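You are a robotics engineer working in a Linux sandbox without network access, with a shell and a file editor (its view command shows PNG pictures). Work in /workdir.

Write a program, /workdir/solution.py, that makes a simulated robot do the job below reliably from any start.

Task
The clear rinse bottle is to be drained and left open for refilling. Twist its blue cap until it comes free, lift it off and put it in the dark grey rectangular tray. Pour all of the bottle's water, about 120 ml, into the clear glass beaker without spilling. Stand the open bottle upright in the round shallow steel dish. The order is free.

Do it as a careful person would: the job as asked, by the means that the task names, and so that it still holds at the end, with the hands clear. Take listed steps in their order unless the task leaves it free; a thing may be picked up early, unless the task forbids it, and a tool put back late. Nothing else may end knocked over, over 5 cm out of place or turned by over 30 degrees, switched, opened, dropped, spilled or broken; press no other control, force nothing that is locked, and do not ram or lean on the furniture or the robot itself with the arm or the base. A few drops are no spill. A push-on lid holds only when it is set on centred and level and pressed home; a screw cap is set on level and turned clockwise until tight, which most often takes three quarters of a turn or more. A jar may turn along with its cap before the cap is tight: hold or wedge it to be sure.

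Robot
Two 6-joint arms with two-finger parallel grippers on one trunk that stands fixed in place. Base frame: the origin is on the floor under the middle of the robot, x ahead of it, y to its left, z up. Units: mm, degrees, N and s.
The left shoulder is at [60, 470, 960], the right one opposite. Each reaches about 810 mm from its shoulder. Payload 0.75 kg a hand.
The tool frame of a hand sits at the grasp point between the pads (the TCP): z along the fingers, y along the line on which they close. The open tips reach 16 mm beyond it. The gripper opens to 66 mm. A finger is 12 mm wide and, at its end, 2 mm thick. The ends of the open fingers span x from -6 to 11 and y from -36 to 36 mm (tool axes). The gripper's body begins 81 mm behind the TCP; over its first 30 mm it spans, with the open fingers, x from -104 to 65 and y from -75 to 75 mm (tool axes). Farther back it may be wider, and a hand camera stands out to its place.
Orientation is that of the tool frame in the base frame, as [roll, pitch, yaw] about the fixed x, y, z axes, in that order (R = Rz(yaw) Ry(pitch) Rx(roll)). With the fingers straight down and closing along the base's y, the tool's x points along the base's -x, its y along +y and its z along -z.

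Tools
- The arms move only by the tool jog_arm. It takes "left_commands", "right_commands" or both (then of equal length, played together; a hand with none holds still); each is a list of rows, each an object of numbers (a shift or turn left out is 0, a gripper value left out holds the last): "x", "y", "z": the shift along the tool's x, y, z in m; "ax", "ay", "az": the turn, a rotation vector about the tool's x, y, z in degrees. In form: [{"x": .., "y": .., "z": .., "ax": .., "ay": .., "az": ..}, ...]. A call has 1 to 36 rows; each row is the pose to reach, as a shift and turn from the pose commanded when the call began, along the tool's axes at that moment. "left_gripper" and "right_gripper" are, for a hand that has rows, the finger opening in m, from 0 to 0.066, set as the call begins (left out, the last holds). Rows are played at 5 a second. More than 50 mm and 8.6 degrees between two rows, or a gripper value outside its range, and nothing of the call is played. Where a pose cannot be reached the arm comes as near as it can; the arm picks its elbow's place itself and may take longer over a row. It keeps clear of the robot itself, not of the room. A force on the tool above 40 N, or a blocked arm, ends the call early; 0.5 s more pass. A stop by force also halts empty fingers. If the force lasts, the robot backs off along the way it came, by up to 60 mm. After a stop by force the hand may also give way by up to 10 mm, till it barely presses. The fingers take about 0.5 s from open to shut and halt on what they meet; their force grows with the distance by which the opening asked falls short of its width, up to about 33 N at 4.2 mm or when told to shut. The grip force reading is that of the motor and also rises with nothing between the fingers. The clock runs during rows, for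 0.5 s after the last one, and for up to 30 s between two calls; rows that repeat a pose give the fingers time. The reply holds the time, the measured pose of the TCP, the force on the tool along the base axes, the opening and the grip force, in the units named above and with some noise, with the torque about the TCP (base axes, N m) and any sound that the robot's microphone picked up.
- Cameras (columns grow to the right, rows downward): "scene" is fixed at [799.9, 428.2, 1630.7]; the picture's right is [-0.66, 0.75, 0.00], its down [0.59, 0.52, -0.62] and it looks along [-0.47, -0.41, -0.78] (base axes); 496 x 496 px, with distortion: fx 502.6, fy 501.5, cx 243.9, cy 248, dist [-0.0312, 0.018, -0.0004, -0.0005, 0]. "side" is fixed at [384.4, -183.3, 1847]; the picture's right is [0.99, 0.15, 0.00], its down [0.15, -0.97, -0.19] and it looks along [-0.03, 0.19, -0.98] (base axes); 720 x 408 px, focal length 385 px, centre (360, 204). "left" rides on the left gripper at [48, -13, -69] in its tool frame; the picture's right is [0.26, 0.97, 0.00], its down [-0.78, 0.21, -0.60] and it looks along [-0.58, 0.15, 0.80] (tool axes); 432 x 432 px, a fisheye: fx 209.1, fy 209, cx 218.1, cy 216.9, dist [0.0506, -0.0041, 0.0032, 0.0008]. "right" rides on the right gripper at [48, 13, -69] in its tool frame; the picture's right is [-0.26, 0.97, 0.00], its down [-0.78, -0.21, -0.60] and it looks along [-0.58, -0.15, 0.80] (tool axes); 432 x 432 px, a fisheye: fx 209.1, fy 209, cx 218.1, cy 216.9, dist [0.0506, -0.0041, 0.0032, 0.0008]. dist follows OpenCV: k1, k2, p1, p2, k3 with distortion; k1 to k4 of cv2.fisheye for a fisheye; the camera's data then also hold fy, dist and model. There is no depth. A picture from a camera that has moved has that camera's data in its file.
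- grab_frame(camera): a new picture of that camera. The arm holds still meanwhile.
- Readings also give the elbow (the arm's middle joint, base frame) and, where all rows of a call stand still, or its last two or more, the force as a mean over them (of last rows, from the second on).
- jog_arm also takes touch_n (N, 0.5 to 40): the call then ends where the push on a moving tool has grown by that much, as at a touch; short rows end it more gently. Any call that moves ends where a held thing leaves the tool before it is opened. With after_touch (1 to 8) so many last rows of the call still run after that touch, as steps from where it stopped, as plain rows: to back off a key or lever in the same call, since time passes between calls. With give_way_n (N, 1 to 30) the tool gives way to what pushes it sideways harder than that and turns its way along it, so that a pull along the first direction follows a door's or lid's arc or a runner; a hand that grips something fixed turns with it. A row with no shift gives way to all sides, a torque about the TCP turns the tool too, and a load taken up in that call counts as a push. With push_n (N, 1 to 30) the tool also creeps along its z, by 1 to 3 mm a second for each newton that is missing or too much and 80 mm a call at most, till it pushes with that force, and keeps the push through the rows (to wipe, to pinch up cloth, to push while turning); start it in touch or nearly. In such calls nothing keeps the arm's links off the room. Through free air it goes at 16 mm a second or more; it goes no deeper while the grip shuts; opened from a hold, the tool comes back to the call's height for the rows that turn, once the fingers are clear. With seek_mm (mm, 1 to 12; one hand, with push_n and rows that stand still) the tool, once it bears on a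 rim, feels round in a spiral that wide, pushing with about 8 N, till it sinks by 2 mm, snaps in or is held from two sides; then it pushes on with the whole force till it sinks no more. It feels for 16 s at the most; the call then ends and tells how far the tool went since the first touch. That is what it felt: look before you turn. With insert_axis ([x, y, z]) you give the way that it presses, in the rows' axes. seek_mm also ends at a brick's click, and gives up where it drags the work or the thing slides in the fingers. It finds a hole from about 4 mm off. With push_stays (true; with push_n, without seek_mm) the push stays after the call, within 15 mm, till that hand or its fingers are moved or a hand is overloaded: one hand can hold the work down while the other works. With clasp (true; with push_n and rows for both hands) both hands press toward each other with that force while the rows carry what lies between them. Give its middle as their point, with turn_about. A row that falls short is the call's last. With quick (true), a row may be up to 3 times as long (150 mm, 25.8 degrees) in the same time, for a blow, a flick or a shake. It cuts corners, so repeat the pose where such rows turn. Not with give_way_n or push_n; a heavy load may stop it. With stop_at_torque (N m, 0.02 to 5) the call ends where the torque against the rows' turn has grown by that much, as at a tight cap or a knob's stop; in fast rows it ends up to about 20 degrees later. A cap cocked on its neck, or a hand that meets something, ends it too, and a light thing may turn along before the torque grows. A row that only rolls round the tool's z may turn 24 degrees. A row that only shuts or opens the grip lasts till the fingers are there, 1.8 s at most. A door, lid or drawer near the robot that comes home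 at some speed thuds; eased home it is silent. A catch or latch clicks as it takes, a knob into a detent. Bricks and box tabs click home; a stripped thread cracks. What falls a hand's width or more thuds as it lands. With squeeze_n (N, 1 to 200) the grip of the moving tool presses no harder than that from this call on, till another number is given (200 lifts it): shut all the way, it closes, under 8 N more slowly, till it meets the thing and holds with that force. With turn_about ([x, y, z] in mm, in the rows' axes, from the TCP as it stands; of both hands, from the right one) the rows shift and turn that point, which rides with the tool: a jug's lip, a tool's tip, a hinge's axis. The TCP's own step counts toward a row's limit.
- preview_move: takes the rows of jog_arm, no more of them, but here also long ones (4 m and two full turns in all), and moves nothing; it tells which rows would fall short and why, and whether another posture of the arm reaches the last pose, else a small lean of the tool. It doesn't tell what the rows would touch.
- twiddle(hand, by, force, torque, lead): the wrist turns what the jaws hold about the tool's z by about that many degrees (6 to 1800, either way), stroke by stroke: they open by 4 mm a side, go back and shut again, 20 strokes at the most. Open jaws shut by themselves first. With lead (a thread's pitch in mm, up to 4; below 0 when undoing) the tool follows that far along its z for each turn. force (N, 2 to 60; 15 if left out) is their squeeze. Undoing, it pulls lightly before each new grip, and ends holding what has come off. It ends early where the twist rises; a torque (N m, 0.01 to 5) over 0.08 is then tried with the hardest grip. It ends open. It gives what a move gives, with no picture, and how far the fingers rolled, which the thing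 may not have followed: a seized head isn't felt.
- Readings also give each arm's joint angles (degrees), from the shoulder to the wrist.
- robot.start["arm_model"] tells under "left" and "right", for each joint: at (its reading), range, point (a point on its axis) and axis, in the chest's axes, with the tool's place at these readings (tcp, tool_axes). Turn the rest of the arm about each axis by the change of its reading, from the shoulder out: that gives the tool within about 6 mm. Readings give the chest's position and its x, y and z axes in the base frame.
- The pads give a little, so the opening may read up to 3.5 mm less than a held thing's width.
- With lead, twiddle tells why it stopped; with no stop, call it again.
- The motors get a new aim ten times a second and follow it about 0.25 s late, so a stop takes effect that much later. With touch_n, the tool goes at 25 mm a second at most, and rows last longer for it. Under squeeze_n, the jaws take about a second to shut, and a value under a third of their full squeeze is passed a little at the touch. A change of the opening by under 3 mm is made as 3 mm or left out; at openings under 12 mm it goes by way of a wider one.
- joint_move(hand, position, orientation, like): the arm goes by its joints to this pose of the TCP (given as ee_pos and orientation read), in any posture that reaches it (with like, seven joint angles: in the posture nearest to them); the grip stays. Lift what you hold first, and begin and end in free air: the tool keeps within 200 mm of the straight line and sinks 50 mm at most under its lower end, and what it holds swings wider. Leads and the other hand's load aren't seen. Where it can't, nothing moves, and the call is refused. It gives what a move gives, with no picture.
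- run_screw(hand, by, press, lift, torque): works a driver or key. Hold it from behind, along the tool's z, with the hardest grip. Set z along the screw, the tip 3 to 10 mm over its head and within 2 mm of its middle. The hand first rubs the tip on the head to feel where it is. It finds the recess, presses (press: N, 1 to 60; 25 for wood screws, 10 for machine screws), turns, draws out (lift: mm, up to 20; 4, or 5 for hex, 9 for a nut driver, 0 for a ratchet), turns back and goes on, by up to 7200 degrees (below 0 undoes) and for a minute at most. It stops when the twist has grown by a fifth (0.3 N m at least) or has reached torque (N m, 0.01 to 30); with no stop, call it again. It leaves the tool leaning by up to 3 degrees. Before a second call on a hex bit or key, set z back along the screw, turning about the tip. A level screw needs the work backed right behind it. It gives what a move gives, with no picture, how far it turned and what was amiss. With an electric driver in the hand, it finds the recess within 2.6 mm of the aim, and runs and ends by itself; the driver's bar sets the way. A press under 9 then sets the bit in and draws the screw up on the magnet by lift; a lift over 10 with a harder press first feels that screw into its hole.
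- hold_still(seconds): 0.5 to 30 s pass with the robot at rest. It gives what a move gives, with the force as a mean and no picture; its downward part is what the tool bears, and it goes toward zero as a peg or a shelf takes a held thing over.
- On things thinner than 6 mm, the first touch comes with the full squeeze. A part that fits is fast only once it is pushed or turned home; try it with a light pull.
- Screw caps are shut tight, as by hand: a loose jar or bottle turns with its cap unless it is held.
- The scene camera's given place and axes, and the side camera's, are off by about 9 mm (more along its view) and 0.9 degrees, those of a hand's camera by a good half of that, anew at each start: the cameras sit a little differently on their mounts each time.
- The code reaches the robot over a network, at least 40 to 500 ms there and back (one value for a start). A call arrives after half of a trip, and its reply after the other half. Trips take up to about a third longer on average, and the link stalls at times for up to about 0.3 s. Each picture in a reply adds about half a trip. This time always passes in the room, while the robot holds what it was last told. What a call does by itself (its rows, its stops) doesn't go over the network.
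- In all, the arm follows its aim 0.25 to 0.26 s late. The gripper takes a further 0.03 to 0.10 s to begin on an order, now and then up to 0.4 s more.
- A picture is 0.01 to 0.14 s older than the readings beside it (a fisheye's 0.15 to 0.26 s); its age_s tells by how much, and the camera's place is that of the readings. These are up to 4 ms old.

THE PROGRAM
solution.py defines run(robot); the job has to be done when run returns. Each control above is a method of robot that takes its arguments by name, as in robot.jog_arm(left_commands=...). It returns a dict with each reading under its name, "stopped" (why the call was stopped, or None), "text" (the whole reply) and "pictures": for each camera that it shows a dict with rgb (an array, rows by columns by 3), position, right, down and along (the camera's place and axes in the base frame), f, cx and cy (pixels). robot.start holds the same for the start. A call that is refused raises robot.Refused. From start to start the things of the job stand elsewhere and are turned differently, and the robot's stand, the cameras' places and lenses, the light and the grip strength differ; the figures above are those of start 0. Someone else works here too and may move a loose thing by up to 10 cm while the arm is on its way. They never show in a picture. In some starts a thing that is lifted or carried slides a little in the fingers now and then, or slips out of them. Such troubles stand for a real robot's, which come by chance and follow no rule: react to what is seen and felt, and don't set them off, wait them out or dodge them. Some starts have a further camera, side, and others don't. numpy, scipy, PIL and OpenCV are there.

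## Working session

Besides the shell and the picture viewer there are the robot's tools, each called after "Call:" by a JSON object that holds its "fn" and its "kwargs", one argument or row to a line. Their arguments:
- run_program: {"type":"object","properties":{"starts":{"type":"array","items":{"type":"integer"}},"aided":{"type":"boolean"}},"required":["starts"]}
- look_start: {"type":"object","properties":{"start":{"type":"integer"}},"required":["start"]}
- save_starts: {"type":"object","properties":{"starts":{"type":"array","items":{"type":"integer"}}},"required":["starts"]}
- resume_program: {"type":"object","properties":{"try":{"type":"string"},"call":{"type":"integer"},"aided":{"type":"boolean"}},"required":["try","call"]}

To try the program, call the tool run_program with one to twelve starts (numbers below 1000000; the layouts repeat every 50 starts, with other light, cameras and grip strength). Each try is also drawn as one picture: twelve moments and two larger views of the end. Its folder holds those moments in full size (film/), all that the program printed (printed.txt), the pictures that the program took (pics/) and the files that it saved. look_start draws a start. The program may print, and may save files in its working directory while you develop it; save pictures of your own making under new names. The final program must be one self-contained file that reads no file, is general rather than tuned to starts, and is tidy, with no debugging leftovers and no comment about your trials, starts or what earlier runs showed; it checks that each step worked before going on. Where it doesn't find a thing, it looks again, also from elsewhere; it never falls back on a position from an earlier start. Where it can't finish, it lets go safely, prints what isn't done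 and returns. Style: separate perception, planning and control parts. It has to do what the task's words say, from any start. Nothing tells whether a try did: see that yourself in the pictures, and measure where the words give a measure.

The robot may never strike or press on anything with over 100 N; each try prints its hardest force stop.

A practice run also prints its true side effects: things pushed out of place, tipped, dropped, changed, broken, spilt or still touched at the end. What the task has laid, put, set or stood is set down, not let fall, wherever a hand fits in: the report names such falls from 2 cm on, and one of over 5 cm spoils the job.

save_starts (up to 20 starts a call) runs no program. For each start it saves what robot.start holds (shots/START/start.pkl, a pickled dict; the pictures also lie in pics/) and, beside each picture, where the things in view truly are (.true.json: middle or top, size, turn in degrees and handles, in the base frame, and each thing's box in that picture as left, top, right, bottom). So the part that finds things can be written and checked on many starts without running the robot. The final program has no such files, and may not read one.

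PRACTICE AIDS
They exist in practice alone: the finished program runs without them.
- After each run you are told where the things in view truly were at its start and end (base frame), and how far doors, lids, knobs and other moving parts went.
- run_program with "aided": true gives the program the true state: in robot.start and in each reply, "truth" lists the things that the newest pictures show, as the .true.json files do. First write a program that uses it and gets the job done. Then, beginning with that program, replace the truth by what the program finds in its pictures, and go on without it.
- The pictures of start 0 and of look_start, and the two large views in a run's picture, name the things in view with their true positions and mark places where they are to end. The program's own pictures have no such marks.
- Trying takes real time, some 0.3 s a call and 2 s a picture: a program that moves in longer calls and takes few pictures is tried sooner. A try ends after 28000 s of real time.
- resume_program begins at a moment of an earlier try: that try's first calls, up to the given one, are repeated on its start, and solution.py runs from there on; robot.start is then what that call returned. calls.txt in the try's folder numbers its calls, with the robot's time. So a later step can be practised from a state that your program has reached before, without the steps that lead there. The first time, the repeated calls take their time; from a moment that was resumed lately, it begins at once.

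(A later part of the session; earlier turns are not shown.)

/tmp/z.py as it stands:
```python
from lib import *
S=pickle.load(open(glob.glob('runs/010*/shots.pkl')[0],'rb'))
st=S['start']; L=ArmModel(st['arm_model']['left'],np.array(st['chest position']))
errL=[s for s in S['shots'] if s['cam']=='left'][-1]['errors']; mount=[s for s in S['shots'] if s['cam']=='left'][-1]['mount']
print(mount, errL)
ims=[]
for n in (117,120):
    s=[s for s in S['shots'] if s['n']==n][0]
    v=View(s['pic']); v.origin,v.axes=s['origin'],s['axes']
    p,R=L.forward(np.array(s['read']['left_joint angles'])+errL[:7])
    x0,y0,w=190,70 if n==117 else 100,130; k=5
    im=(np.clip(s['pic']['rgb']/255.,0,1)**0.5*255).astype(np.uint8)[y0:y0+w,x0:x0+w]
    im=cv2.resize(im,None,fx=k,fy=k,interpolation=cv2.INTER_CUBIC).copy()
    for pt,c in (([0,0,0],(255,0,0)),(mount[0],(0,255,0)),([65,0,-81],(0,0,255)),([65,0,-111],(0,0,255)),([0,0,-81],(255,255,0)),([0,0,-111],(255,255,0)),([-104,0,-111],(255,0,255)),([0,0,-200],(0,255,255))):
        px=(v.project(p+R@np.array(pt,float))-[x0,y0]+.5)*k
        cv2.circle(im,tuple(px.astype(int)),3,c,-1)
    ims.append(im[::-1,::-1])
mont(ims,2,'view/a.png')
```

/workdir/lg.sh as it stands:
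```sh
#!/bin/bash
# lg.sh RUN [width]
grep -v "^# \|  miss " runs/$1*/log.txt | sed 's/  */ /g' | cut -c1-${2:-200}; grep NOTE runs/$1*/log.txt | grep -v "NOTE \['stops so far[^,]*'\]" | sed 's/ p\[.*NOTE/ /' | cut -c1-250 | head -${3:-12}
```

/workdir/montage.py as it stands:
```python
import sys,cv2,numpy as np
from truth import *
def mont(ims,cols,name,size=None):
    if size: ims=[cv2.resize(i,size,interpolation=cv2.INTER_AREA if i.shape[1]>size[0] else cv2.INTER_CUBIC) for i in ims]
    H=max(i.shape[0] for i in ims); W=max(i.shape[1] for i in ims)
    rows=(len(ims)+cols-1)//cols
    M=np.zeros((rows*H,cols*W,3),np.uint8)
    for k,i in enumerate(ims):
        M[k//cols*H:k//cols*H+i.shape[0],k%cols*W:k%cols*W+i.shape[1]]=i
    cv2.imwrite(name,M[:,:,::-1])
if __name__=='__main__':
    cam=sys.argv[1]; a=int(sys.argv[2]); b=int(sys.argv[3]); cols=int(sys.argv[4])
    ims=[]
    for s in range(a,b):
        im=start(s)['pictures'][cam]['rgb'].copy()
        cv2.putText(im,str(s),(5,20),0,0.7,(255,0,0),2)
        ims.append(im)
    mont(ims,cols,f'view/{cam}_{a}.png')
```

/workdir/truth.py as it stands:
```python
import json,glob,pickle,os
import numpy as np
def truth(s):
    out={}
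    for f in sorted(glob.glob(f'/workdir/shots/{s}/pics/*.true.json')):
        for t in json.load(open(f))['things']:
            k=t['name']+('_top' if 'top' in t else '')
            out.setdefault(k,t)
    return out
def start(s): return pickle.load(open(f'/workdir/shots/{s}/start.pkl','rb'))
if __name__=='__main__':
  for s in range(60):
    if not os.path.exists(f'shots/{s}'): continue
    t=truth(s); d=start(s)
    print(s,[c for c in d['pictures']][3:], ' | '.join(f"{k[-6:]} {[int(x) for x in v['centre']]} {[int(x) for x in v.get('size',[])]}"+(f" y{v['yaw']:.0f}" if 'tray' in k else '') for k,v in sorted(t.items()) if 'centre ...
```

```bash
cd /workdir && cat src/30_shapes.py src/35_map.py
```

```text
# --------------------------------------------------------------------------- perception: things

CELL = 2.0


def arc(radius, z, start=0.0, stop=360.0, step=7.5):
    a = np.radians(np.linspace(start, stop, max(3, int(abs(stop - start) / step))))
    return np.c_[radius * np.cos(a), radius * np.sin(a), np.full(len(a), float(z))]


def cylinder_outline(eye, radius, bottom, top):
    """Silhouette of an upright cylinder."""
    facing, half = bearing(eye), np.degrees(np.arccos(min(1.0, radius / max(np.hypot(*eye[:2]), 1e-6))))
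    near, far = (facing - half, facing + half), (facing + half, facing + 360 - half)
    curves = [arc(radius, top, *(far if eye[2] > top else near))]
    if half > 6:
        curves.append(arc(radius, bottom, *(near if eye[2] > bottom else far)))
        curves += [np.linspace(at_height(radius * level(a), bottom), at_height(radius * level(a), top), 8)[1:-1]
                   for a in near]
    return curves


def match(view, channel, kind, xs, ys, z, outlines, strong):
    """For each outline (points and inward normals), the share of it that shows as an edge around each cell."""
    pad = int(max(np.abs(points).max() for points, _ in outlines) / CELL) + 2
    more = CELL * np.arange(1, pad + 1)
    image, valid = view.plan(channel, *(np.r_[v[0] - more[::-1], v, v[-1] + more] for v in (xs, ys)), z)
    valid = cv2.erode(valid.astype(np.uint8), np.ones((5, 5), np.uint8))
    stride = 2.0 if kind == "line" else 1.3
    maps = {}

    def edges(way):
        if way not in maps:
            dx, dy = stride * level(way)[:2]
            before, after = (cv2.warpAffine(image, np.float32([[1, 0, s * dy], [0, 1, s * dx]]), image.shape[::-1])
                             for s in (1, -1))
            e = np.clip(response(before, image, after, kind) / strong, -1, 1).astype(np.float32)
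            e = np.where(valid, cv2.dilate(e, np.ones((2, 2), np.uint8)), np.float32(0.25))
            maps[way] = np.where(valid, e - cv2.blur(np.maximum(e, 0), (15, 15)) * 0.5, e)
        return maps[way]

    scores = np.zeros((len(outlines), len(xs), len(ys)), np.float32)
    for score, (points, normals) in zip(scores, outlines):
        for (i, j), normal in zip(np.round(points[:, :2] / CELL).astype(int) + pad, normals):
            score += edges(15 * round(bearing(normal) / 15) % 360)[i:i + len(xs), j:j + len(ys)] / len(points)
    return scores


def rings(radius, scales):
    return [(arc(radius * s, 0)[:-1], -arc(1, 0)[:-1]) for s in scales]


class Cap:
    """Ribbed blue cylinder; its origin is its middle."""
    name, radius, height, z = "cap", 23.3, 26.0, TABLE_Z + 129
    contrast, blur = 0.12, 0.5
    steepness, least, doubt = -1.0, 0.65, 0.8

    def edges(self, view, eye):
        return [(c, view.blue, "rise") for c in cylinder_outline(eye, self.radius, -self.height / 2, self.height / 2)]

    def scores(self, view, xs, ys, z):
        blue = np.clip((view.blue - 0.08) / 0.12, 0, 1).astype(np.float32)
        return match(view, cv2.GaussianBlur(blue, (0, 0), 1.0), "rise", xs, ys, z + self.height / 2,
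                     rings(self.radius, (0.9, 1.0, 1.1, 1.2)), 0.3).max(0), None


class Beaker:
    """Glass whose rim shows as a thin dark ring; its origin is the middle of the rim."""
    name, radius, z = "beaker", 34.3, TABLE_Z + 95
    contrast, blur = 0.06, 0.7
    steepness, least, doubt = 0.5, 0.75, 0.75

    def edges(self, view, eye):
        return [(arc(self.radius, 0), view.grey, "line")]

    def scores(self, view, xs, ys, z):
        return match(view, view.grey, "line", xs, ys, z, rings(self.radius, (0.92, 0.96, 1.0, 1.04, 1.08)),
                     0.08).max(0), None


class Mouth(Beaker):
    """The open bottle's mouth, a smaller ring of the same look."""
    name, radius, z = "open bottle", 19.0, TABLE_Z + 136
    contrast, blur = 0.06, 1.5


class Dish:
    """Steel dish; its origin is the middle of the rim."""
    name, radius, z = "dish", 72.0, TABLE_Z + 42
    floor_radius, depth = 65.5, 40.0
    contrast, blur = 0.08, 3.0
    steepness, least, doubt = 0.6, 0.7, 0.6

    def edges(self, view, eye):
        floor = arc(self.floor_radius, -self.depth, bearing(eye), bearing(eye) + 360)
        through = floor + (eye - floor) * self.depth / (eye[2] + self.depth)
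        floor = floor[np.hypot(through[:, 0], through[:, 1]) < self.radius - 6]
        return [(c, view.grey, kind) for c, kind in ((arc(self.radius, 0), "fall"), (floor, "rise")) if len(c) > 3]

    def scores(self, view, xs, ys, z):
        scales = (0.94, 0.97, 1.0, 1.03, 1.06)
        rim = match(view, view.grey, "fall", xs, ys, z, rings(self.radius, scales), 0.2).max(0)
        floor = match(view, view.grey, "rise", xs, ys, z - self.depth, rings(self.floor_radius, scales), 0.2).max(0)
        return 0.5 * (rim + cv2.dilate(floor, np.ones((5, 5), np.uint8))), None


class Tray:
    """Dark rectangular tray; its origin is the middle of the rim."""
    name, half, height, z = "tray", np.array([107.8, 63.2, 0.0]), 25.0, TABLE_Z + 25
    contrast, blur = 0.2, 1.5
    steepness, least, doubt = 0.6, 0.5, 0.75

    def sides(self):
        for out in np.array([[1, 0, 0], [0, 1, 0], [-1, 0, 0], [0, -1, 0]]):
            reach = np.cross(UP, out) * (self.half - 12)
            count = int(np.linalg.norm(reach) / 6)
            yield np.linspace(out * self.half - reach, out * self.half + reach, count), out

    def edges(self, view, eye):
        return [(side - UP * self.height * ((eye - side[0]) @ out > 0), view.grey, "fall") for side, out in self.sides()]

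    def scores(self, view, xs, ys, z):
        points = np.concatenate([side for side, _ in self.sides()])
        normals = np.concatenate([np.tile(-out, (len(side), 1)) for side, out in self.sides()])
        yaws = np.arange(0, 180, 5.0)
        turns = [turn(UP, yaw) for yaw in yaws]
        soft = cv2.GaussianBlur(view.grey, (0, 0), 2.5)
        scores = match(view, soft, "fall", xs, ys, z, [(points @ R.T, normals @ R.T) for R in turns], 0.15)
        return scores.max(0), yaws[scores.argmax(0)]


class Sighting:
    """A shape fitted to the edges in one view: place, axes, spread of the place, and how well it fits."""

    def __init__(self, shape, view, place, axes, reaches=(9, 6, 3, 2), lean=4.0):
        self.shape, self.view = shape, view
        x = np.r_[place, 0, 0, 0]
        for reach in reaches:
            points, found, normals, weight, shown = self.trace(x[:3], from_rotvec(x[3:]) @ axes, reach)

            def misfit(x):
                drawn = view.project(x[:3] + points @ (from_rotvec(x[3:]) @ axes).T)
                return np.r_[((drawn - found) * normals).sum(1) * weight / max(0.5, 0.2 * reach),
                             x[3:] / [lean, lean, 10], (x[:3] - place) / 25]

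            fit = least_squares(misfit, x, loss="cauchy", max_nfev=12)
            x = fit.x
        self.place, self.axes = x[:3], from_rotvec(x[3:]) @ axes
        self.spread = np.linalg.inv(fit.jac.T @ fit.jac + 1e-4 * np.eye(6))[:3, :3]
        self.shown = shown.mean()
        self.quality = ((np.abs(fit.fun[:len(points)]) < 1.6) * weight).sum() / max(shown.sum(), 1)

    def trace(self, place, axes, reach):
        view, parts = self.view, []
        for points, channel, kind in self.shape.edges(view, (view.origin - place) @ axes):
            px = view.project(place + points @ axes.T)
            normals = normals_of(px)
            normals *= np.sign(((view.project(place) - px) * normals).sum(1).sum())
            shift, strength = snap(channel, px, normals, reach, kind)
            found = px + normals * shift[:, None]
            shown = (sample(view.valid, px) > 0.99) & (sample(view.valid, found) > 0.99)
            parts.append((points, found, normals, np.clip(2 * strength / self.shape.contrast - 1, 0, 1) * shown, shown))
        return (np.concatenate(column) for column in zip(*parts))


def search(shape, view, low, high, z=None, count=3):
    """The best fits of a shape whose origin lies at its height between the corners `low` and `high`."""
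    z = shape.z if z is None else z
    xs, ys = (np.arange(a, b, CELL) for a, b in zip(low[:2], high[:2]))
    score, yaws = shape.scores(view, xs, ys, z)
    sightings = []
    for _ in range(count):
        i, j = np.unravel_index(score.argmax(), score.shape)
        if score[i, j] < 0.3:
            break
        sighting = Sighting(shape, view, np.array([xs[i], ys[j], z]), turn(UP, 0 if yaws is None else yaws[i, j]),
                            (5, 3, 2))
        sighting.score = float(score[i, j])
        sightings.append(sighting)
        score[np.hypot(xs[:, None] - xs[i], ys - ys[j]) < 30] = 0
    return sightings


CAP, MOUTH, BEAKER, DISH, TRAY = Cap(), Mouth(), Beaker(), Dish(), Tray()


# --------------------------------------------------------------------------- perception: the map

class Eye:
    """A hand camera on an arm whose joints read off by unknown amounts.

    `errors` holds the seven joint offsets, then a small turn and shift of the camera on its mount.
    """
    SPREAD = np.array([1.2, 1.2, 0.01, 1.2, 3.0, 3.0, 3.0, 0.5, 0.5, 0.5, 1.0, 1.0, 1.0])

    def __init__(self, model):
        self.model = model
        self.errors = np.zeros(13)
        self.mount = None

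    def pose(self, reading):
        """Place and axes of the camera at these joint readings."""
        p, R = self.model.forward(reading + self.errors[:7])
        return p + R @ (self.mount[0] + self.errors[10:]), R @ from_rotvec(self.errors[7:10]) @ self.mount[1]

    def slopes(self, reading, point):
        """How a point that rides with the camera moves with each error."""
        axes, pivots, _, R = self.model.chain(reading + self.errors[:7])
        origin = self.pose(reading)[0]
        return np.c_[np.radians(np.cross(axes, point - pivots)).T, np.radians(np.cross(R.T, point - origin)).T, R]


class Map:
    """Places of the things on the table and the errors of both arms, adjusted together to all sightings."""

    def __init__(self, eyes):
        self.eyes = list(eyes)
        self.places, self.heights = [], []
        self.current, self.axes = {}, {}
        self.records = []
        self.spread = np.diag(np.tile(Eye.SPREAD, len(self.eyes)) ** 2)

    def __contains__(self, shape):
        return shape in self.current

    def __getitem__(self, shape):
        return self.places[self.current[shape]].copy()

    def forget(self, shape):
        self.current.pop(shape, None)

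    def record(self, sighting, index):
        view = sighting.view
        local = (sighting.place - view.origin) @ view.axes
        spread = view.axes.T @ sighting.spread @ view.axes + np.outer(local, local) * 0.012 ** 2
        return view.eye, view.reading, index, local, spread + np.eye(3) * (sighting.shape.blur ** 2 + 0.5)

    def linearise(self, record):
        """Miss, slopes over all unknowns and spread of one record, in the base frame."""
        eye, reading, index, local, spread = record
        origin, axes = eye.pose(reading)
        seen = origin + axes @ local
        slopes = np.zeros((3, 13 * len(self.eyes) + 3 * len(self.places)))
        k = 13 * self.eyes.index(eye)
        slopes[:, k:k + 13] = eye.slopes(reading, seen)
        if index is None:
            return seen, slopes, axes @ spread @ axes.T
        k = 13 * len(self.eyes) + 3 * index
        slopes[:, k:k + 3] = -np.eye(3)
        return seen - self.places[index], slopes, axes @ spread @ axes.T

    def surprise(self, sighting):
        """How far, in standard deviations, a sighting lies from the thing's height and from its known place."""
        seen, slopes, spread = self.linearise(self.record(sighting, None))
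        high = abs(seen[2] - sighting.shape.z) / np.sqrt((slopes @ self.spread @ slopes.T + spread)[2, 2] + 4)
        if sighting.shape not in self:
            return high, np.inf
        miss, slopes, spread = self.linearise(self.record(sighting, self.current[sighting.shape]))
        return high, np.sqrt(miss @ np.linalg.solve(slopes @ self.spread @ slopes.T + spread + np.eye(3), miss))

    def add(self, sighting):
        """Take a sighting in; a thing that is not where it was gets a new place."""
        shape = sighting.shape
        if self.surprise(sighting)[1] > 4.5:
            self.current[shape] = len(self.places)
            self.places.append(self.linearise(self.record(sighting, None))[0])
            self.heights.append(shape.z)
        self.axes[shape] = sighting.axes
        self.records.append(self.record(sighting, self.current[shape]))
        self.adjust()

    def adjust(self):
        split = 13 * len(self.eyes)
        prior = np.r_[np.tile(Eye.SPREAD, len(self.eyes)), np.tile([1e3, 1e3, 1.0], len(self.places))] ** -2.0
        for sweep in range(4):
            off = np.concatenate([eye.errors for eye in self.eyes] +
                                 [UP * (p[2] - z) for p, z in zip(self.places, self.heights)])
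            normal, pull = np.diag(prior), prior * off
            for record in self.records:
                miss, slopes, spread = self.linearise(record)
                weight = np.linalg.inv(spread)
                if sweep:
                    weight /= 1 + miss @ weight @ miss / 9
                normal += slopes.T @ weight @ slopes
                pull += slopes.T @ weight @ miss
            self.spread = np.linalg.inv(normal)
            step = -self.spread @ pull
            for eye, change in zip(self.eyes, step[:split].reshape(-1, 13)):
                eye.errors += change
            self.places = [p + change for p, change in zip(self.places, step[split:].reshape(-1, 3))]
```

```bash
cd /workdir && cat src/40_plan.py src/50_arm.py
```

```text
# --------------------------------------------------------------------------- planning

BOTTLE_PROFILE = np.array([[0.0, 35.0], [88.0, 35.0], [116.0, 20.0], [136.0, 20.0]])  # height, radius
BOTTLE_HEIGHT, LIP_RADIUS, CAP_BELOW_MOUTH = 136.0, 18.0, 7.0
GRIP_HEIGHT, GRIP_DEPTH, GRIP_DIP = 82.0, 22.0, 12.0  # the bottle fits only deep between the flaring fingers
CARRY_Z = BEAKER.z + 25
TWIST_PLACE = np.array([355.0, -130.0, CARRY_Z])
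PLATFORM_FRONT, PLATFORM_Z = 200.0, 833.0
ROLLS = np.arange(50.0, 136.0, 5.0)
HAND_CORNERS = np.array([[x, y, z] for x, half, z in (
    (4, 38, 16), (4, 48, -17), (-24, 52, -50), (20, 60, -50), (0, 75, -81), (20, 75, -111), (-102, 21, -96),
    (-111, 21, -117), (52, 24, -66), (65, 24, -80), (40, 40, -150), (45, 45, -200)) for y in (-half, 0, half)], float)


class Hold:
    """How the bottle sits in the hand: the middle of its mouth and its axis, in tool axes."""

    def __init__(self, tool, mouth, axis=UP):
        p, R = tool
        self.mouth, self.axis = (mouth - p) @ R, axis @ R

    def placed(self, tool):
        p, R = tool
        return p + R @ self.mouth, R @ self.axis

    def surface(self):
        heights = np.arange(0, BOTTLE_HEIGHT + 1, 8.0)
        skin = np.concatenate([arc(np.interp(h, *BOTTLE_PROFILE.T), h - BOTTLE_HEIGHT, step=20) for h in heights])
        return self.mouth + skin @ swing_onto(UP, self.axis).T

    def upright(self, foot, heading):
        """Tool pose that stands the bottle on `foot`."""
        R = tool_axes(heading, GRIP_DIP)
        R = swing_onto(R @ self.axis, UP) @ R
        return foot + UP * BOTTLE_HEIGHT - R @ self.mouth, R


def viewpoint(arm, target, distance, dip, veer=0.0, roll=0.0, aside=10.0):
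    """Tool pose whose camera has the target in the clear part of its picture."""
    R = tool_axes(arm.heading_to(target) + veer, dip, roll)
    return target - R @ (distance * turn([0, 1, 0], -aside) @ UP + [48, 0, -69]), R


def side_pose(place, heading, back, z, dip=GRIP_DIP):
    """Tool pose with the TCP `back` before a place and at height z, fingers almost level."""
    return at_height(place - level(heading) * back, z), tool_axes(heading, dip)


def grasp_pose(place, heading):
    dip = np.radians(GRIP_DIP)
    return side_pose(place, heading, -GRIP_DEPTH * np.cos(dip), TABLE_Z + GRIP_HEIGHT - GRIP_DEPTH * np.sin(dip))


def best_heading(arm, place, obstacles):
    """Heading for a hand round the bottle at `place`: clear of the obstacles (rim, radius) and easy for the arm."""
    def cost(veer):
        p, R = grasp_pose(place, arm.heading_to(place) + veer)
        if arm.solve(p, R) is None:
            return np.inf
        points = p + HAND_CORNERS @ R.T
        room = np.maximum(points[:, 0] - PLATFORM_FRONT, points[:, 2] - PLATFORM_Z).min()
        for rim, radius in obstacles:
            room = min(room, np.maximum(np.hypot(*(points - rim)[:, :2].T) - radius, points[:, 2] - rim[2]).min())
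        cramped = 215 - gap(p - R[:, 2] * arm.model.hand, arm.model.shoulder)
        return 0.2 * abs(veer) + 3 * max(0, 16 - room) + 0.3 * max(0, cramped)

    return arm.heading_to(place) + min(range(-50, 51, 5), key=cost)


def pouring_postures(arm, hold, beaker):
    """A posture high over the beaker and one for each of ROLLS; None if the beaker is out of reach.

    The bottle rolls about the line from the wrist to its lip, so the wrist joints alone do the pouring and the
    lip stays put. Before the water comes, the shoulder holds the bottle's body clear of the rim.
    """
    lip = beaker - 10 * level(arm.heading_to(beaker) - 50) + UP * 40
    lever = UP * arm.model.hand + hold.mouth + LIP_RADIUS * unit(np.cross(UP, hold.axis))
    ahead = tool_axes(arm.heading_to(lip), 5)[:, 2]
    wrist, unrolled = lip - ahead * np.linalg.norm(lever), frame(ahead, UP) @ frame(lever, hold.axis).T
    body = np.vstack([hold.surface(), HAND_CORNERS])
    postures, q, lift = [], None, 0.0
    for roll in ROLLS[::-1]:
        R = turn(ahead, roll) @ unrolled
        p = wrist + R[:, 2] * arm.model.hand
        q = arm.solve(p, R, q, least_bend=20.0)
        if q is None:
            return None
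        points = p + body @ R.T
        beside = np.maximum(np.hypot(*(points - beaker)[:, :2].T) - BEAKER.radius - 10, 0)
        per_degree = np.radians(np.hypot(*(points - arm.model.shoulder)[:, :2].T))
        floor = np.maximum(beaker[2] + 15 - 2 * beside, TABLE_Z + 60)
        lift = max(lift, ((floor - points[:, 2]) / per_degree).max())
        postures.insert(0, q - SHOULDER * lift)
    return q - SHOULDER * ((CARRY_Z - points[:, 2]) / per_degree).max(), postures


# --------------------------------------------------------------------------- control: the arms

class Trouble(Exception):
    """A step could not be done."""


class Link:
    """The robot and its newest readings."""

    def __init__(self, robot):
        self.robot = robot
        self.readings = dict(robot.start)

    def call(self, name, **arguments):
        try:
            reply = getattr(self.robot, name)(**arguments)
        except self.robot.Refused as refusal:
            raise Trouble(f"{name} was refused: {refusal}") from refusal
        self.readings.update(reply)
        return reply


class Arm:
    """Moves one arm by true poses, allowing for its joint offsets and for the friction in its soft joints."""
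    # Reading less aim (degrees) after a joint has turned up (first row) or down: at no load, and per N m.
    LAG = np.array([[-0.2, -0.4, 0, -0.15, -0.2, -0.2, -0.25], [0.2, 0.85, 0, 0.35, 0.2, 0.3, 0.25]])
    LAG_PER_OWN = np.array([[0, 0.075, 0, 0.0, 0, 0.1, 0], [0, 0.21, 0, 0.12, 0, 0.3, 0]])
    LAG_PER_HELD = np.array([[0, 0.45, 0, 0.5, 1.5, 1.0, 3.0], [0, 0.7, 0, 0.65, 1.5, 1.2, 3.0]])
    LEARNING = np.array([0.4, 0.6, 0, 0.4, 0.1, 0.3, 0.1])
    OPEN = 66.0

    def __init__(self, link, name):
        self.link, self.name = link, name
        start = link.robot.start
        self.model = ArmModel(start["arm_model"][name], np.array(start["chest position"], float))
        self.eye = Eye(self.model)
        self.learnt = np.zeros((2, 7))
        self.load = 0.0
        self.aim = self.reading
        self.mount_score = 0.0

    @property
    def reading(self):
        return np.array(self.link.readings[self.name + "_joint angles"], float)

    @property
    def width(self):
        return self.link.readings[self.name + "_width"]

    @property
    def joints(self):
        return self.reading + self.eye.errors[:7]

    @property
    def pose(self):
        return self.model.forward(self.joints)

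    def lag(self, q):
        own, held = self.model.torques(q)
        return self.LAG + self.LAG_PER_OWN * own + self.LAG_PER_HELD * held * self.load + self.learnt

    def heading_to(self, point):
        return bearing(point - self.model.shoulder)

    def solve(self, p, R, near=None, least_bend=8.0):
        """True joint angles for a pose, nearest to `near` (else with the forearm unrolled); None if there are none."""
        low, high = self.model.range.T + self.eye.errors[:7]
        found = [q for q in self.model.inverse(p, R)
                 if np.all((q > low + 3) & (q < high - 3) | (low == high)) and q[3] - self.model.crank > least_bend]
        return min(found, default=None, key=lambda q: abs(q[4]) if near is None else np.abs(q - near).sum())

    def posture(self, p, R, near=None):
        q = self.solve(p, R, near)
        if q is None:
            raise Trouble(f"the {self.name} arm cannot reach {np.round(p)}")
        return q

    def row(self, start, aim):
        """Shift (m) and turn (degrees) from one joint aim to another, in the first one's tool axes."""
        (p0, R0), (p, R) = self.model.forward(start), self.model.forward(aim)
        return np.r_[(p - p0) @ R0 / 1000, to_rotvec(R0.T @ R)]

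    def aim_at(self, q):
        """Go to a true posture by the joints; returns why the robot stopped, if it did."""
        aim = q - self.eye.errors[:7] - self.lag(q).mean(0)
        place, axes = self.model.forward(aim)
        stopped = self.link.call("joint_move", hand=self.name, position=place.tolist(), like=aim.tolist(),
                                 orientation=Rotation.from_matrix(axes).as_euler("xyz", degrees=True).tolist())["stopped"]
        self.aim = self.reading if stopped else aim
        return stopped

    def halt(self, why):
        """After a stop the robot's aim is unknown: set it anew where the arm stands, and report."""
        self.aim = self.reading
        self.aim_at(self.joints)
        raise Trouble(f"the {self.name} arm was stopped: {why}")

    def send(self, aims, grip=None):
        """Play these joint aims, a row each."""
        steps = []
        for start, aim in zip([self.aim] + aims, aims):
            row = self.row(start, aim)
            count = int(max(np.linalg.norm(row[:3]) / 0.046, np.linalg.norm(row[3:]) / 8.2)) + 1
            steps += list(np.linspace(start, aim, count + 1)[1:])
        for part in np.array_split(steps, (len(steps) + 35) // 36):
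            rows = [dict(zip(("x", "y", "z", "ax", "ay", "az"), self.row(self.aim, aim).tolist())) for aim in part]
            arguments = {self.name + "_commands": rows}
            if grip is not None:
                arguments[self.name + "_gripper"] = grip / 1000
            stopped = self.link.call("jog_arm", **arguments)["stopped"]
            if stopped:
                self.halt(stopped)
            self.aim = part[-1]

    def thread(self, postures, step, spin):
        """Even, eased steps along a chain of postures: at most `step` mm and `spin` degrees each."""
        chain = np.array([self.joints] + list(postures))
        places = np.array([self.model.forward(q)[0] for q in chain])
        turns = np.abs(np.diff(chain, axis=0))
        costs = np.max([np.linalg.norm(np.diff(places, axis=0), axis=1) / step,
                        turns.sum(1) / (1.6 * spin), turns.max(1) / spin], axis=0)
        along = np.r_[0, np.cumsum(costs + 1e-6)]
        t = np.linspace(0, 1, int(1.3 * along[-1]) + 3)[1:]
        t = along[-1] * (t - 0.3 * np.sin(2 * np.pi * t) / (2 * np.pi))
        return np.array([np.interp(t, along, column) for column in chain.T]).T

    def follow(self, postures, step=25.0, spin=6.0, learn=True):
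        """Run through true postures, each joint aimed ahead by its lag.

        The aims end in the middle of the friction's play, where the joints do not creep.
        """
        path, last = self.thread(postures, step, spin) - self.eye.errors[:7], self.reading
        away = np.abs(path - last) > 0.12
        moves, backward = away.any(0), (path[away.argmax(0), range(7)] < last).astype(int)
        aims = []
        for q in path:
            for j in np.flatnonzero(np.abs(q - last) > 0.12):
                backward[j], last[j] = q[j] < last[j], q[j]
            lag = self.lag(q)
            aims.append(q - np.where(moves, lag[backward, range(7)], lag.mean(0)))
        self.send(aims + aims[-1:] * 2 + [q - lag.mean(0)])
        if learn:
            self.learnt[backward, range(7)] += moves * self.LEARNING * np.clip(self.reading - q, -1.0, 1.0)
            self.learnt = np.clip(self.learnt, -1.2, 1.2)

    def glide(self, p, R=None, step=25.0, spin=6.0, learn=True):
        """Go straight to a pose."""
        p0, R0 = self.pose
        change = np.zeros(3) if R is None else to_rotvec(R @ R0.T)
        count = int(max(np.linalg.norm(p - p0) / 20, np.linalg.norm(change) / 8)) + 1
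        postures = [self.joints]
        for share in np.arange(1, count + 1) / count:
            postures.append(self.posture(p0 + (p - p0) * share, from_rotvec(change * share) @ R0, postures[-1]))
        self.follow(postures[1:], step, spin, learn)

    def settle(self, p, R, step=25.0, spin=6.0, within=1.8):
        """Glide to a pose and take up what is left over."""
        for _ in range(3):
            self.glide(p, R, step, spin)
            if np.linalg.norm(self.pose[0] - p) < within:
                break

    def swing(self, p, R):
        """Go by the joints, in free air and with nothing that could spill."""
        stopped = self.aim_at(self.posture(p, R))
        if stopped:
            self.halt(stopped)

    def draw_in(self):
        """Fold a stretched arm, shoulder and elbow by turns: their friction together reads as a force that stops it."""
        while self.joints[3] - self.model.crank < 60:
            self.follow([self.joints - 9.0 * SHOULDER - 0.8 * ELBOW], learn=False)
            self.follow([self.joints + 1.0 * SHOULDER + 12.8 * ELBOW], learn=False)

    def grip(self, width):
        self.send([self.aim] * 3, grip=width)
        return self.width

    def look(self):
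        """A picture from the hand camera, placed by the calibrated arm."""
        view = View(self.link.call("grab_frame", camera=self.name)["pictures"][self.name])
        if self.mount_score < 0.6 and self.width > self.OPEN - 2:
            readings = self.link.readings
            axes = Rotation.from_euler("xyz", readings[self.name + "_orientation"], degrees=True).as_matrix()
            *mount, score = fit_mount(view, np.array(readings[self.name + "_ee_pos"]), axes, self.width)
            if score > self.mount_score:
                self.eye.mount, self.mount_score = mount, score
        view.eye, view.reading = self.eye, self.reading
        view.origin, view.axes = self.eye.pose(view.reading)
        view.hide_fingers(*self.pose, self.width)
        return view
```

```bash
cd /workdir && cat src/60_job.py dev/harness.py lib.py shw.py
```

```text
# --------------------------------------------------------------------------- the job

class Job:
    FULL_KG, EMPTY_KG = 0.2, 0.08

    def __init__(self, robot):
        self.link = Link(robot)
        self.left, self.right = Arm(self.link, "left"), Arm(self.link, "right")
        self.map = Map([self.left.eye, self.right.eye])
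        self.hold = None

    # ---- finding things

    def spot(self, view, shape, reach=120.0):
        """The sighting of a thing in a view, if there is a trustworthy one."""
        low, high = np.array([220.0, -620.0]), np.array([720.0, 620.0])
        low, high = np.maximum(low, view.origin[:2] - 360), np.minimum(high, view.origin[:2] + 360)
        if shape in self.map:
            low, high = self.map[shape][:2] - reach, self.map[shape][:2] + reach
        best, best_rank = None, 0.0
        for sighting in search(shape, view, low, high):
            way = view.origin - sighting.place
            high_by, off_by = self.map.surprise(sighting)
            if shape is BEAKER and CAP in self.map and gap(sighting.place, self.map[CAP]) < 55:
                continue
            if np.linalg.norm(way) > 480 or unit(way)[2] < shape.steepness or high_by > 3.5 or sighting.shown < shape.least:
                continue
            rank = sighting.quality + 0.15 * (off_by < 4.5)
            if rank > max(best_rank, shape.doubt):
                best, best_rank = sighting, rank
        return best

    def observe(self, arm, *shapes, view=None):
        """Take a picture and put what it shows of these things on the map; returns those that were seen."""
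        view, seen = view or arm.look(), []
        for shape in shapes:
            sighting = self.spot(view, shape)
            if sighting:
                self.map.add(sighting)
                view.origin, view.axes = arm.eye.pose(view.reading)
                seen.append(shape)
        return seen

    def look_at(self, arm, shape, distance, dips, also=(), **manner):
        for dip in dips:
            pose = viewpoint(arm, self.map[shape], distance, dip, **manner)
            if arm.solve(*pose, least_bend=45.0) is not None:
                arm.swing(*pose)
                return shape in self.observe(arm, shape, *also)
        return False

    def park(self, arm):
        arm.draw_in()
        arm.swing(np.array([420.0, 300 if arm is self.left else -330, 1100]), tool_axes(0, 90))

    def survey(self):
        left, right = self.left, self.right
        self.park(right)
        self.park(left)
        self.observe(left, CAP, DISH)
        left.swing(np.array([440.0, 110, 1080]), tool_axes(0, 80))
        self.observe(left, CAP, BEAKER, DISH)
        self.observe(right, TRAY, BEAKER)
        if DISH in self.map:
            self.look_at(left, DISH, 260, (90, 80))
        else:
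            self.park(left)
        right.swing(np.array([440.0, -120, 1080]), tool_axes(0, 80))
        self.observe(right, CAP, BEAKER, TRAY)
        for shape in (CAP, BEAKER, DISH, TRAY):
            if shape not in self.map:
                raise Trouble(f"the {shape.name} was not found")
        self.look_at(right, BEAKER, 220, (85, 75, 65, 55), (CAP,), veer=30)
        self.look_at(right, TRAY, 300, (90, 80), (BEAKER,), veer=-30)
        self.look_at(left, CAP, 220, (80, 70, 60, 50), (BEAKER,), veer=20)

    def obstacles(self, *shapes):
        return [(self.map[shape], shape.radius + 3) for shape in shapes if shape in self.map]

    # ---- the bottle

    def take_bottle(self):
        left = self.left
        for _ in range(4):
            cap = self.map[CAP]
            heading = best_heading(left, cap, self.obstacles(BEAKER, DISH))
            left.swing(*side_pose(cap, heading, 90, CAP.z + 130, 25))
            self.observe(left, CAP)
            for back, up in ((70, 75), (45, 45)):
                if gap(self.map[CAP], cap) > 15:
                    break
                left.settle(*side_pose(self.map[CAP], heading, back, CAP.z + up))
                seen = self.observe(left, CAP)
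            if gap(self.map[CAP], cap) <= 15 and seen:
                break
        cap = self.map[CAP]
        p, R = grasp_pose(cap, heading)
        left.settle(at_height(p, CAP.z + 5), R, step=12)
        left.glide(p, R, step=6)
        if not 55 < left.grip(0) < 65.5:
            raise Trouble("the bottle is not between the fingers")
        p, R = left.pose
        centred = cap - R[:, 1] * ((cap - p) @ R[:, 1])
        self.hold = Hold((p, R), at_height(centred, TABLE_Z + BOTTLE_HEIGHT))
        self.map.forget(CAP)
        left.load = self.FULL_KG
        left.glide(p + UP * (CARRY_Z - TABLE_Z), step=12)

    # ---- the cap

    def cap_on_bottle(self):
        mouth, axis = self.hold.placed(self.left.pose)
        return mouth - CAP_BELOW_MOUTH * axis, axis

    def over_cap(self, height, back=0.0):
        cap, axis = self.cap_on_bottle()
        R = swing_onto(UP, axis) @ tool_axes(self.left.heading_to(cap) + 180, 90)
        return cap + axis * height - 2 * R[:, 0] - back * level(self.right.heading_to(cap)), R

    def unscrew(self):
        left, right = self.left, self.right
        left.settle(*self.hold.upright(TWIST_PLACE, left.heading_to(TWIST_PLACE)), step=20, within=4)
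        right.swing(*self.over_cap(80, 30))
        for height in (45, 45):
            view = right.look()
            cap, axis = self.cap_on_bottle()
            seen = Sighting(CAP, view, cap, swing_onto(UP, axis), (16, 10, 6, 3, 2))
            log("cap in hand", seen.place, "moved", seen.place - cap, seen.quality, seen.shown, seen.axes[:, 2] * 57)
            if seen.quality > 0.7:
                self.hold = Hold(left.pose, seen.place + CAP_BELOW_MOUTH * axis, axis)
            right.settle(*self.over_cap(height))
        right.settle(*self.over_cap(14), step=8)
        for stroke in range(8):
            if stroke:
                right.grip(58)
            p, R = self.over_cap(14 + min(5.0, 0.8 * stroke))
            right.glide(p, R @ turn(UP, 35), spin=7.5)
            right.grip(0)
            right.follow([right.joints - HAND_ROLL * 70 * right.model.sign[6]], 25, 7.5, learn=False)
        before = left.pose[0]
        right.glide(right.pose[0] + UP * 12, step=3, learn=False)
        log("left moved", left.pose[0] - before)
        right.glide(right.pose[0] + UP * 33, step=10)
        right.look()

    def held_cap_view(self):
        right = self.right
        view = right.look()
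        p, R = right.pose
        cap = Sighting(CAP, view, p + R @ [2, 0, 12], swing_onto(UP, -R[:, 2]), (16, 10, 6, 3, 2))
        log("cap in right", (cap.place - p) @ R, cap.quality, cap.shown)
        for z in (-13, 0, 13):
            view.hide(cap.place + arc(CAP.radius + 1, z, step=30) @ cap.axes.T)
        return view, (cap.place - p) @ R

    def lower(self, arm, p, R):
        """Let a held thing down to where it should rest at tool place p, and on till the arm feels it stand."""
        arm.settle(p + UP * 10, R, step=10, within=2.5)
        for depth in np.arange(2.0, -19, -4):
            arm.glide(p + UP * depth, R, learn=False)
            if depth < 0 and arm.pose[0][2] - p[2] - depth > 3.0:
                return
        raise Trouble("nothing was felt under the held thing")

    def stow_cap(self):
        right = self.right
        tray = self.map[TRAY]
        R = tool_axes(right.heading_to(tray), 90)
        right.glide(at_height(tray, right.pose[0][2]), R)
        for z in (980, 880):
            right.glide(at_height(self.map[TRAY], z), R)
            view, held = self.held_cap_view()
            self.observe(right, TRAY, view=view)
        spot = at_height(self.map[TRAY], TABLE_Z + 4 + CAP.height / 2)
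        self.lower(right, spot - R @ held, R)
        right.grip(58)
        right.glide(at_height(right.pose[0], 950), R, step=15)
        right.grip(66)
        self.observe(right, TRAY)

    # ---- the water

    def pour(self):
        left, right = self.left, self.right
        for _ in range(4):
            beaker = self.map[BEAKER]
            plan = pouring_postures(left, self.hold, beaker)
            if plan is None:
                raise Trouble("the beaker is out of reach")
            left.follow([plan[0]], 20, 4)
            self.look_at(right, BEAKER, 270, (55, 45))
            if gap(beaker, self.map[BEAKER]) < 6:
                break
            self.park(right)
            left.draw_in()
        postures = pouring_postures(left, self.hold, self.map[BEAKER])[1]
        left.follow(postures[:3], 10, 3)
        self.observe(right, BEAKER)
        log("pour at", left.pose[0] - left.model.forward(postures[2])[0], self.map[BEAKER] - beaker)
        left.follow(postures[3:9], 6, 1.2)
        right.look()
        left.follow(postures[9:], 6, 1.5)
        self.link.call("hold_still", seconds=3)
        right.look()
        left.load = self.EMPTY_KG
        left.follow([postures[8]], 20, 5)
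        left.follow([postures[8] + SHOULDER * (plan[0][1] - postures[8][1]) - ELBOW * 0.8], 15, learn=False)
        left.follow([np.r_[left.joints[:4], plan[0][4:]]], 20, 5)
        right.look()
        self.park(right)
        left.draw_in()

    def stand_bottle(self):
        left, right = self.left, self.right
        heading = left.heading_to(left.pose[0])
        left.follow([left.posture(*self.hold.upright(at_height(left.model.shoulder + 580 * level(heading), CARRY_Z + 20), heading))])
        for _ in range(4):
            dish = self.map[DISH]
            heading = best_heading(left, dish, self.obstacles(BEAKER))
            left.glide(*self.hold.upright(at_height(dish, CARRY_Z), heading))
            left.glide(*self.hold.upright(at_height(dish + 8 * level(heading), DISH.z + 65), heading), step=15)
            for distance in (300, 350, 400, 450):
                if self.look_at(right, DISH, distance, (30,), roll=160, aside=25):
                    break
            left.look(); self.link.call("grab_frame", camera="scene")
            if gap(dish, self.map[DISH]) < 15:
                break
        self.lower(left, *self.hold.upright(at_height(self.map[DISH] + 8 * level(heading), TABLE_Z + 14), heading))
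        right.look()
        left.grip(66)
        left.load = 0.0
        p, R = left.pose
        left.glide(p + UP * 80, R, step=8)
        left.glide(at_height(p, 1040), R)
        right.look()
        self.park(right)
        self.look_at(left, DISH, 320, (90, 80))


def run(robot):
    job = Job(robot)
    job.survey()
    job.take_bottle()
    job.unscrew()
    job.stow_cap()
    job.pour()
    job.stand_bottle()


# ---- DEV HARNESS
import pickle, builtins, traceback
np.set_printoptions(precision=1, suppress=True, linewidth=220)
LOG = open("log.txt", "w")
def log(*a): builtins.print(*a, file=LOG, flush=True)
TRUTH, SHOTS, MOVES, CALLS, COUNT, JOB, LAST = {}, [], [], [], [0], [], {}
TN = {'cap': 'cap', 'loose cap': 'cap', 'open bottle': 'lab bottle', 'beaker': 'lab beaker', 'dish': 'steel parts dish', 'tray': 'cap tray'}
def _note(r):
    for t in r.get("truth", []) or []:
        if "centre" in t and (t["name"] in TN.values()): TRUTH[t["name"]] = t
def _watch():
    if not JOB: return
    job = JOB[0]
    for n, t in TRUTH.items():
        c, where = np.array(t["centre"], float), "table"
        for arm, name, lo, hi in ((job.left, "lab bottle", 30, 64.5), (job.right, "cap", 35, 52), (job.left, "cap", 30, 64.5)):
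            p, R = arm.pose
            if n == name and lo < arm.width < hi and np.linalg.norm(c - p) < 75 and where == "table": c, where = (c - p) @ R, arm.name
        if n == "cap" and where == "left": LAST.pop(n, None); continue
        if n in LAST and LAST[n][0] == where and np.linalg.norm(c - LAST[n][1]) < (2.5 if where == "table" else 4.5): continue
        if n in LAST and (LAST[n][0] == where or n != "cap"): log("  TRUTH", COUNT[0], n, LAST[n][0], LAST[n][1], "->", where, c, "tilt", t["tilt"], "w", job.left.width, job.right.width)
        LAST[n] = (where, c)
_call = Link.call
def _logged(self, name, **kw):
    try: r = _call(self, name, **kw)
    except Exception as e:
        log("REFUSED", name, e); raise
    COUNT[0] += 1; _note(r); s = ""
    for h in ("left", "right"):
        if (kw.get("hand") == h or h + "_commands" in kw) and h + "_ee_pos" in r:
            s += f" {h[0]} n{len(kw.get(h + '_commands', []))} p{r[h+'_ee_pos']} q{r[h+'_joint angles']} F{r[h+'_contact_force']} w{r[h+'_width']} g{r[h+'_finger_force']}".replace(", ", " ")
    extra = [l for l in r["text"].split("\n") if not l.startswith(("left_", "right_", "chest", "time_s", "left joints", "right joints", "taken", "stops so far"))]
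    read = {k: v for k, v in self.readings.items() if k.startswith(("left_", "right_"))}
    if name == "grab_frame":
        SHOTS.append(dict(cam=kw["camera"], pic=r["pictures"][kw["camera"]], n=COUNT[0], read=read, truth=dict(TRUTH), step=STEP[0])); extra = []
    CALLS.append(dict(n=COUNT[0], name=name, read=read, truth=dict(TRUTH), step=STEP[0]))
    log("#", COUNT[0], name, kw.get("camera", ""), r.get("time_s", ""), s, ("NOTE " + str(extra)) if extra else "")
    _watch()
    return r
Link.call = _logged
_send = Arm.send
def _sent(self, aims, **kw):
    before, aim0 = self.reading, self.aim
    r = _send(self, aims, **kw); MOVES.append(dict(load=self.load, arm=self.name, before=before, aim0=aim0, aims=np.array(aims), after=self.reading, stop=r, w=self.width)); return r
Arm.send = _sent
_follow = Arm.follow
def _followed(self, postures, *a, **kw):
    r = _follow(self, postures, *a, **kw); p, R = self.model.forward(postures[-1]); log("     miss", self.pose[0] - p, to_rotvec(self.pose[1] @ R.T), "at", self.pose[0]); return r
Arm.follow = _followed
_look = Arm.look
def _looked(self):
    v = _look(self); SHOTS[-1].update(origin=v.origin, axes=v.axes, errors=self.eye.errors.copy(), mount=self.eye.mount); return v
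Arm.look = _looked
_add = Map.add
def _added(self, s):
    sur = self.surprise(s); n = len(self.places); _add(self, s); t = TRUTH.get(TN[s.shape.name])
    log("  seen", COUNT[0], s.shape.name, s.place, f"q{s.quality:.2f} shown{s.shown:.2f} sur {sur[0]:.1f} {sur[1]:.1f}", "NEW" if len(self.places) > n else "", "->", self[s.shape], "err", "" if t is None else self[s.shape][:2] - t["centre"][:2])
Map.add = _added
STEP = [""]
if "Job" in globals():
    def _wrap(name):
        f = getattr(Job, name)
        def g(self, *a, **kw):
            JOB[:] = [self]; STEP[0] = name; log("STEP", name, COUNT[0], self.link.readings["time_s"]); return f(self, *a, **kw)
        setattr(Job, name, g)
    for _n in ("survey", "take_bottle", "unscrew", "stow_cap", "pour", "stand_bottle", "recover", "fetch_beaker", "fetch_cap", "check_cap", "check_bottle", "give_up"):
        if hasattr(Job, _n): _wrap(_n)
_run = run
def run(robot):
    _note(robot.start)
    try: _run(robot)
    except Exception: log('CRASH', traceback.format_exc().replace('\n', ' | ')[-500:]); builtins.print(traceback.format_exc()[-160:])
    finally:
        if all(n in TRUTH for n in TN.values()):
            c = {n: np.array(TRUTH[n]["centre"], float) for n in TRUTH}
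            log("END", COUNT[0], "cap-tray", c["cap"] - c["cap tray"], "bottle-dish", c["lab bottle"] - c["steel parts dish"], "tilt", TRUTH["lab bottle"]["tilt"])
        pickle.dump(dict(start={k: v for k, v in robot.start.items() if k != "pictures"}, shots=SHOTS, moves=MOVES, calls=CALLS), open("shots.pkl", "wb"))
import glob,pickle,time,sys
for f in sorted(glob.glob('/workdir/src/[0123]*.py')): exec(compile(open(f).read(),f,'exec'))
from montage import mont
np.set_printoptions(precision=1,suppress=True,linewidth=200)
def rpy(r): return Rotation.from_euler('xyz',r,degrees=True).as_matrix()
TN={'cap':'cap','beaker':'lab beaker','dish':'steel parts dish','tray':'cap tray'}
SH=[Cap(),Beaker(),Dish(),Tray()]
def draw(im,s,col=(255,0,0),k=1):
    for c,_,_ in s.shape.edges(s.view,(s.view.origin-s.place)@s.axes):
        for p in (s.view.project(s.place+c@s.axes.T)+.5)*k-.5: cv2.circle(im,tuple(np.round(p*16).astype(int).clip(-9999,99999)),12,col,-1,cv2.LINE_AA,4)
def handview(pic,read,c,mount):
    p,R=np.array(read[c+'_ee_pos']),rpy(read[c+'_orientation'])
    v=View(pic); v.origin,v.axes=p+R@mount[0],R@mount[1]; v.hide_fingers(p,R,read[c+'_width']); return v
def mountof(pic,read,c): return fit_mount(View(pic),np.array(read[c+'_ee_pos']),rpy(read[c+'_orientation']),read[c+'_width'])
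import sys,glob,pickle,cv2
from montage import mont
# shw.py cols size RUN/call[:x:y:w] ...
cols=int(sys.argv[1]); size=int(sys.argv[2]); ims=[]; run=None
for a in sys.argv[3:]:
    if '/' in a:
        run,a=a.split('/'); S=pickle.load(open(glob.glob(f'runs/{run}/shots.pkl')[0],'rb'))['shots']
    a=a.split(':'); s=[s for s in S if s['n']==int(a[0])][0] if int(a[0])>0 else S[int(a[0])]; im=s['pic']['rgb']
    if len(a)>1: x,y,w=map(int,a[1:]); im=im[y:y+w,x:x+w]
    im=cv2.resize(im,(size,size),interpolation=cv2.INTER_CUBIC if size>im.shape[0] else cv2.INTER_AREA).copy(); cv2.putText(im,f"{run[-7:]} {s['n']} {s['cam']}",(5,20),0,0.5,(255,0,0),2); ims.append(im)
mont(ims,cols,'view/a.png')
```

```bash
cd /workdir && ls runs; ./lg.sh 014_start7 220; ./lg.sh 014_start11 220; cat z.py | head -50; cat montage.py
```

```text
004_start5
005_start14
005_start21
005_start5
006_start5
007_start5
008_start5
009_start5
010_start5
011_start5
012_start5
013_start5
014_start0
014_start1
014_start10
014_start11
014_start2
014_start3
014_start4
014_start6
014_start7
014_start9
STEP survey 0 0.0
 seen 5 dish [405.7 289.8 820.4] q0.73 shown1.00 sur 0.1 inf NEW -> [406.4 289.2 822. ] err [-2.6 -5.8]
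 seen 7 cap [498.2 105.9 905.4] q0.93 shown1.00 sur 0.4 inf NEW -> [502.7 105.6 909. ] err [2.7 0.6]
 seen 7 dish [402.3 294.9 808.2] q0.54 shown1.00 sur 1.2 1.5 -> [409.5 319.5 821.9] err [ 0.5 24.5]
 seen 8 tray [ 437.6 -261.2 801.1] q1.00 shown1.00 sur 0.3 inf NEW -> [ 440.2 -258.2 805. ] err [24.2 -2.2]
 seen 10 dish [409.7 313.8 825. ] q0.75 shown1.00 sur 0.5 1.3 -> [412.3 311.6 822. ] err [ 3.3 16.6]
 seen 12 cap [513.1 120.2 921.9] q1.00 shown1.00 sur 1.0 1.2 -> [505.1 114.7 909.1] err [5.1 9.7]
 seen 12 tray [ 425.7 -248.5 804.9] q0.98 shown1.00 sur 0.0 2.2 -> [ 404.5 -255.8 804.9] err [-11.5 0.2]
CRASH tion.py", line 1088, in run | job.survey() | ~~~~~~~~~~^^ | File "solution.py", line 1159, in g | JOB[:] = [self]; STEP[0] = name; log("STEP", name, COUNT[0], self.link.readings["time_s"]); return f(self, *a, **kw)
END 12 cap-tray [ 84. 361. 117.] bottle-dish [ 91. -190. 47.] tilt 0
STEP survey 0 0.0
 seen 5 dish [354.8 255.1 823.7] q0.74 shown1.00 sur 0.2 inf NEW -> [355. 256.2 822. ] err [-1. 10.2]
 seen 7 dish [348.5 251.1 809.7] q0.60 shown0.91 sur 1.2 1.3 -> [335.1 271.4 822. ] err [-20.9 25.4]
 seen 8 tray [ 312.4 -363.4 799.4] q1.00 shown0.89 sur 0.5 inf NEW -> [ 307.1 -364.9 804.9] err [-1.9 2.1]
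 seen 8 beaker [ 383.2 -164.2 871.9] q0.92 shown1.00 sur 0.2 inf NEW -> [ 384.6 -160.1 875. ] err [-10.4 8.9]
 seen 10 dish [336.7 269.8 818.9] q0.79 shown1.00 sur 0.5 0.6 -> [338.8 266.4 821.9] err [-17.2 20.4]
 seen 12 beaker [ 393. -162.4 869.4] q0.96 shown1.00 sur 0.7 1.2 -> [ 393.7 -159.3 874.9] err [-1.3 9.7]
 seen 12 tray [ 308.5 -356. 797.4] q1.00 shown0.70 sur 0.9 1.4 -> [ 298.4 -362.8 805. ] err [-10.6 4.2]
CRASH olution.py", line 1088, in run | job.survey() | ~~~~~~~~~~^^ | File "solution.py", line 1159, in g | JOB[:] = [self]; STEP[0] = name; log("STEP", name, COUNT[0], self.link.readings["time_s"]); return f(self, *a, **
END 12 cap-tray [ 7. 398. 117.] bottle-dish [ -40. -215. 47.] tilt 0
from lib import *
ims=[]
for run,idx in (('014_start0',3),('014_start2',3),('014_start4',3),('014_start9',3),('014_start0',-5),('014_start2',-5),('014_start4',-2),('014_start9',-2)):
    D=pickle.load(open(f'runs/{run}/shots.pkl','rb')); S=D['shots']; s=S[idx]
    if s['cam']=='scene' or (idx==-5 and s['cam']!='right'): s=[x for x in S if x['step']=='stand_bottle' and x['cam']=='right'][0]
    v=View(s['pic']); v.origin,v.axes=s['origin'],s['axes']
    c=at_height(S[-1]['truth']['steel parts dish']['centre'],810); px=v.project(c); r=int(1.35*74*209/np.linalg.norm(c-v.origin))
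    x,y=int(px[0])-r,int(px[1])-r; im=cv2.copyMakeBorder(s['pic']['rgb'],100,100,100,100,0)[y+100:y+100+2*r,x+100:x+100+2*r]
    ims.append(cv2.resize(im,(380,380),interpolation=cv2.INTER_CUBIC))
mont(ims,4,'view/a.png')
import sys,cv2,numpy as np
from truth import *
def mont(ims,cols,name,size=None):
    if size: ims=[cv2.resize(i,size,interpolation=cv2.INTER_AREA if i.shape[1]>size[0] else cv2.INTER_CUBIC) for i in ims]
    H=max(i.shape[0] for i in ims); W=max(i.shape[1] for i in ims)
    rows=(len(ims)+cols-1)//cols
    M=np.zeros((rows*H,cols*W,3),np.uint8)
    for k,i in enumerate(ims):
        M[k//cols*H:k//cols*H+i.shape[0],k%cols*W:k%cols*W+i.shape[1]]=i
    cv2.imwrite(name,M[:,:,::-1])
if __name__=='__main__':
    cam=sys.argv[1]; a=int(sys.argv[2]); b=int(sys.argv[3]); cols=int(sys.argv[4])
    ims=[]
    for s in range(a,b):
        im=start(s)['pictures'][cam]['rgb'].copy()
        cv2.putText(im,str(s),(5,20),0,0.7,(255,0,0),2)
        ims.append(im)
    mont(ims,cols,f'view/{cam}_{a}.png')
```

```bash
cd /workdir && python3 shw.py 4 400 014_start7/-7 -6 -5 -4 -3 -2 -1 2>&1 | tail -3; python3 - <<'E'
import pickle
for r in ('014_start7','014_start11'):
    S=pickle.load(open(f'runs/{r}/shots.pkl','rb'))['shots']
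    print(r,[(s['n'],s['cam']) for s in S])
E
```

```text
    a=a.split(':'); s=[s for s in S if s['n']==int(a[0])][0] if int(a[0])>0 else S[int(a[0])]; im=s['pic']['rgb']
                                                                                 ~^^^^^^^^^^^
IndexError: list index out of range
014_start7 [(5, 'left'), (7, 'left'), (8, 'right'), (10, 'left'), (12, 'right')]
014_start11 [(5, 'left'), (7, 'left'), (8, 'right'), (10, 'left'), (12, 'right')]
```

```bash
cd /workdir && python3 shw.py 5 340 014_start7/5 7 8 10 12 014_start11/5 7 8 10 12
```

```text
(no output)
```

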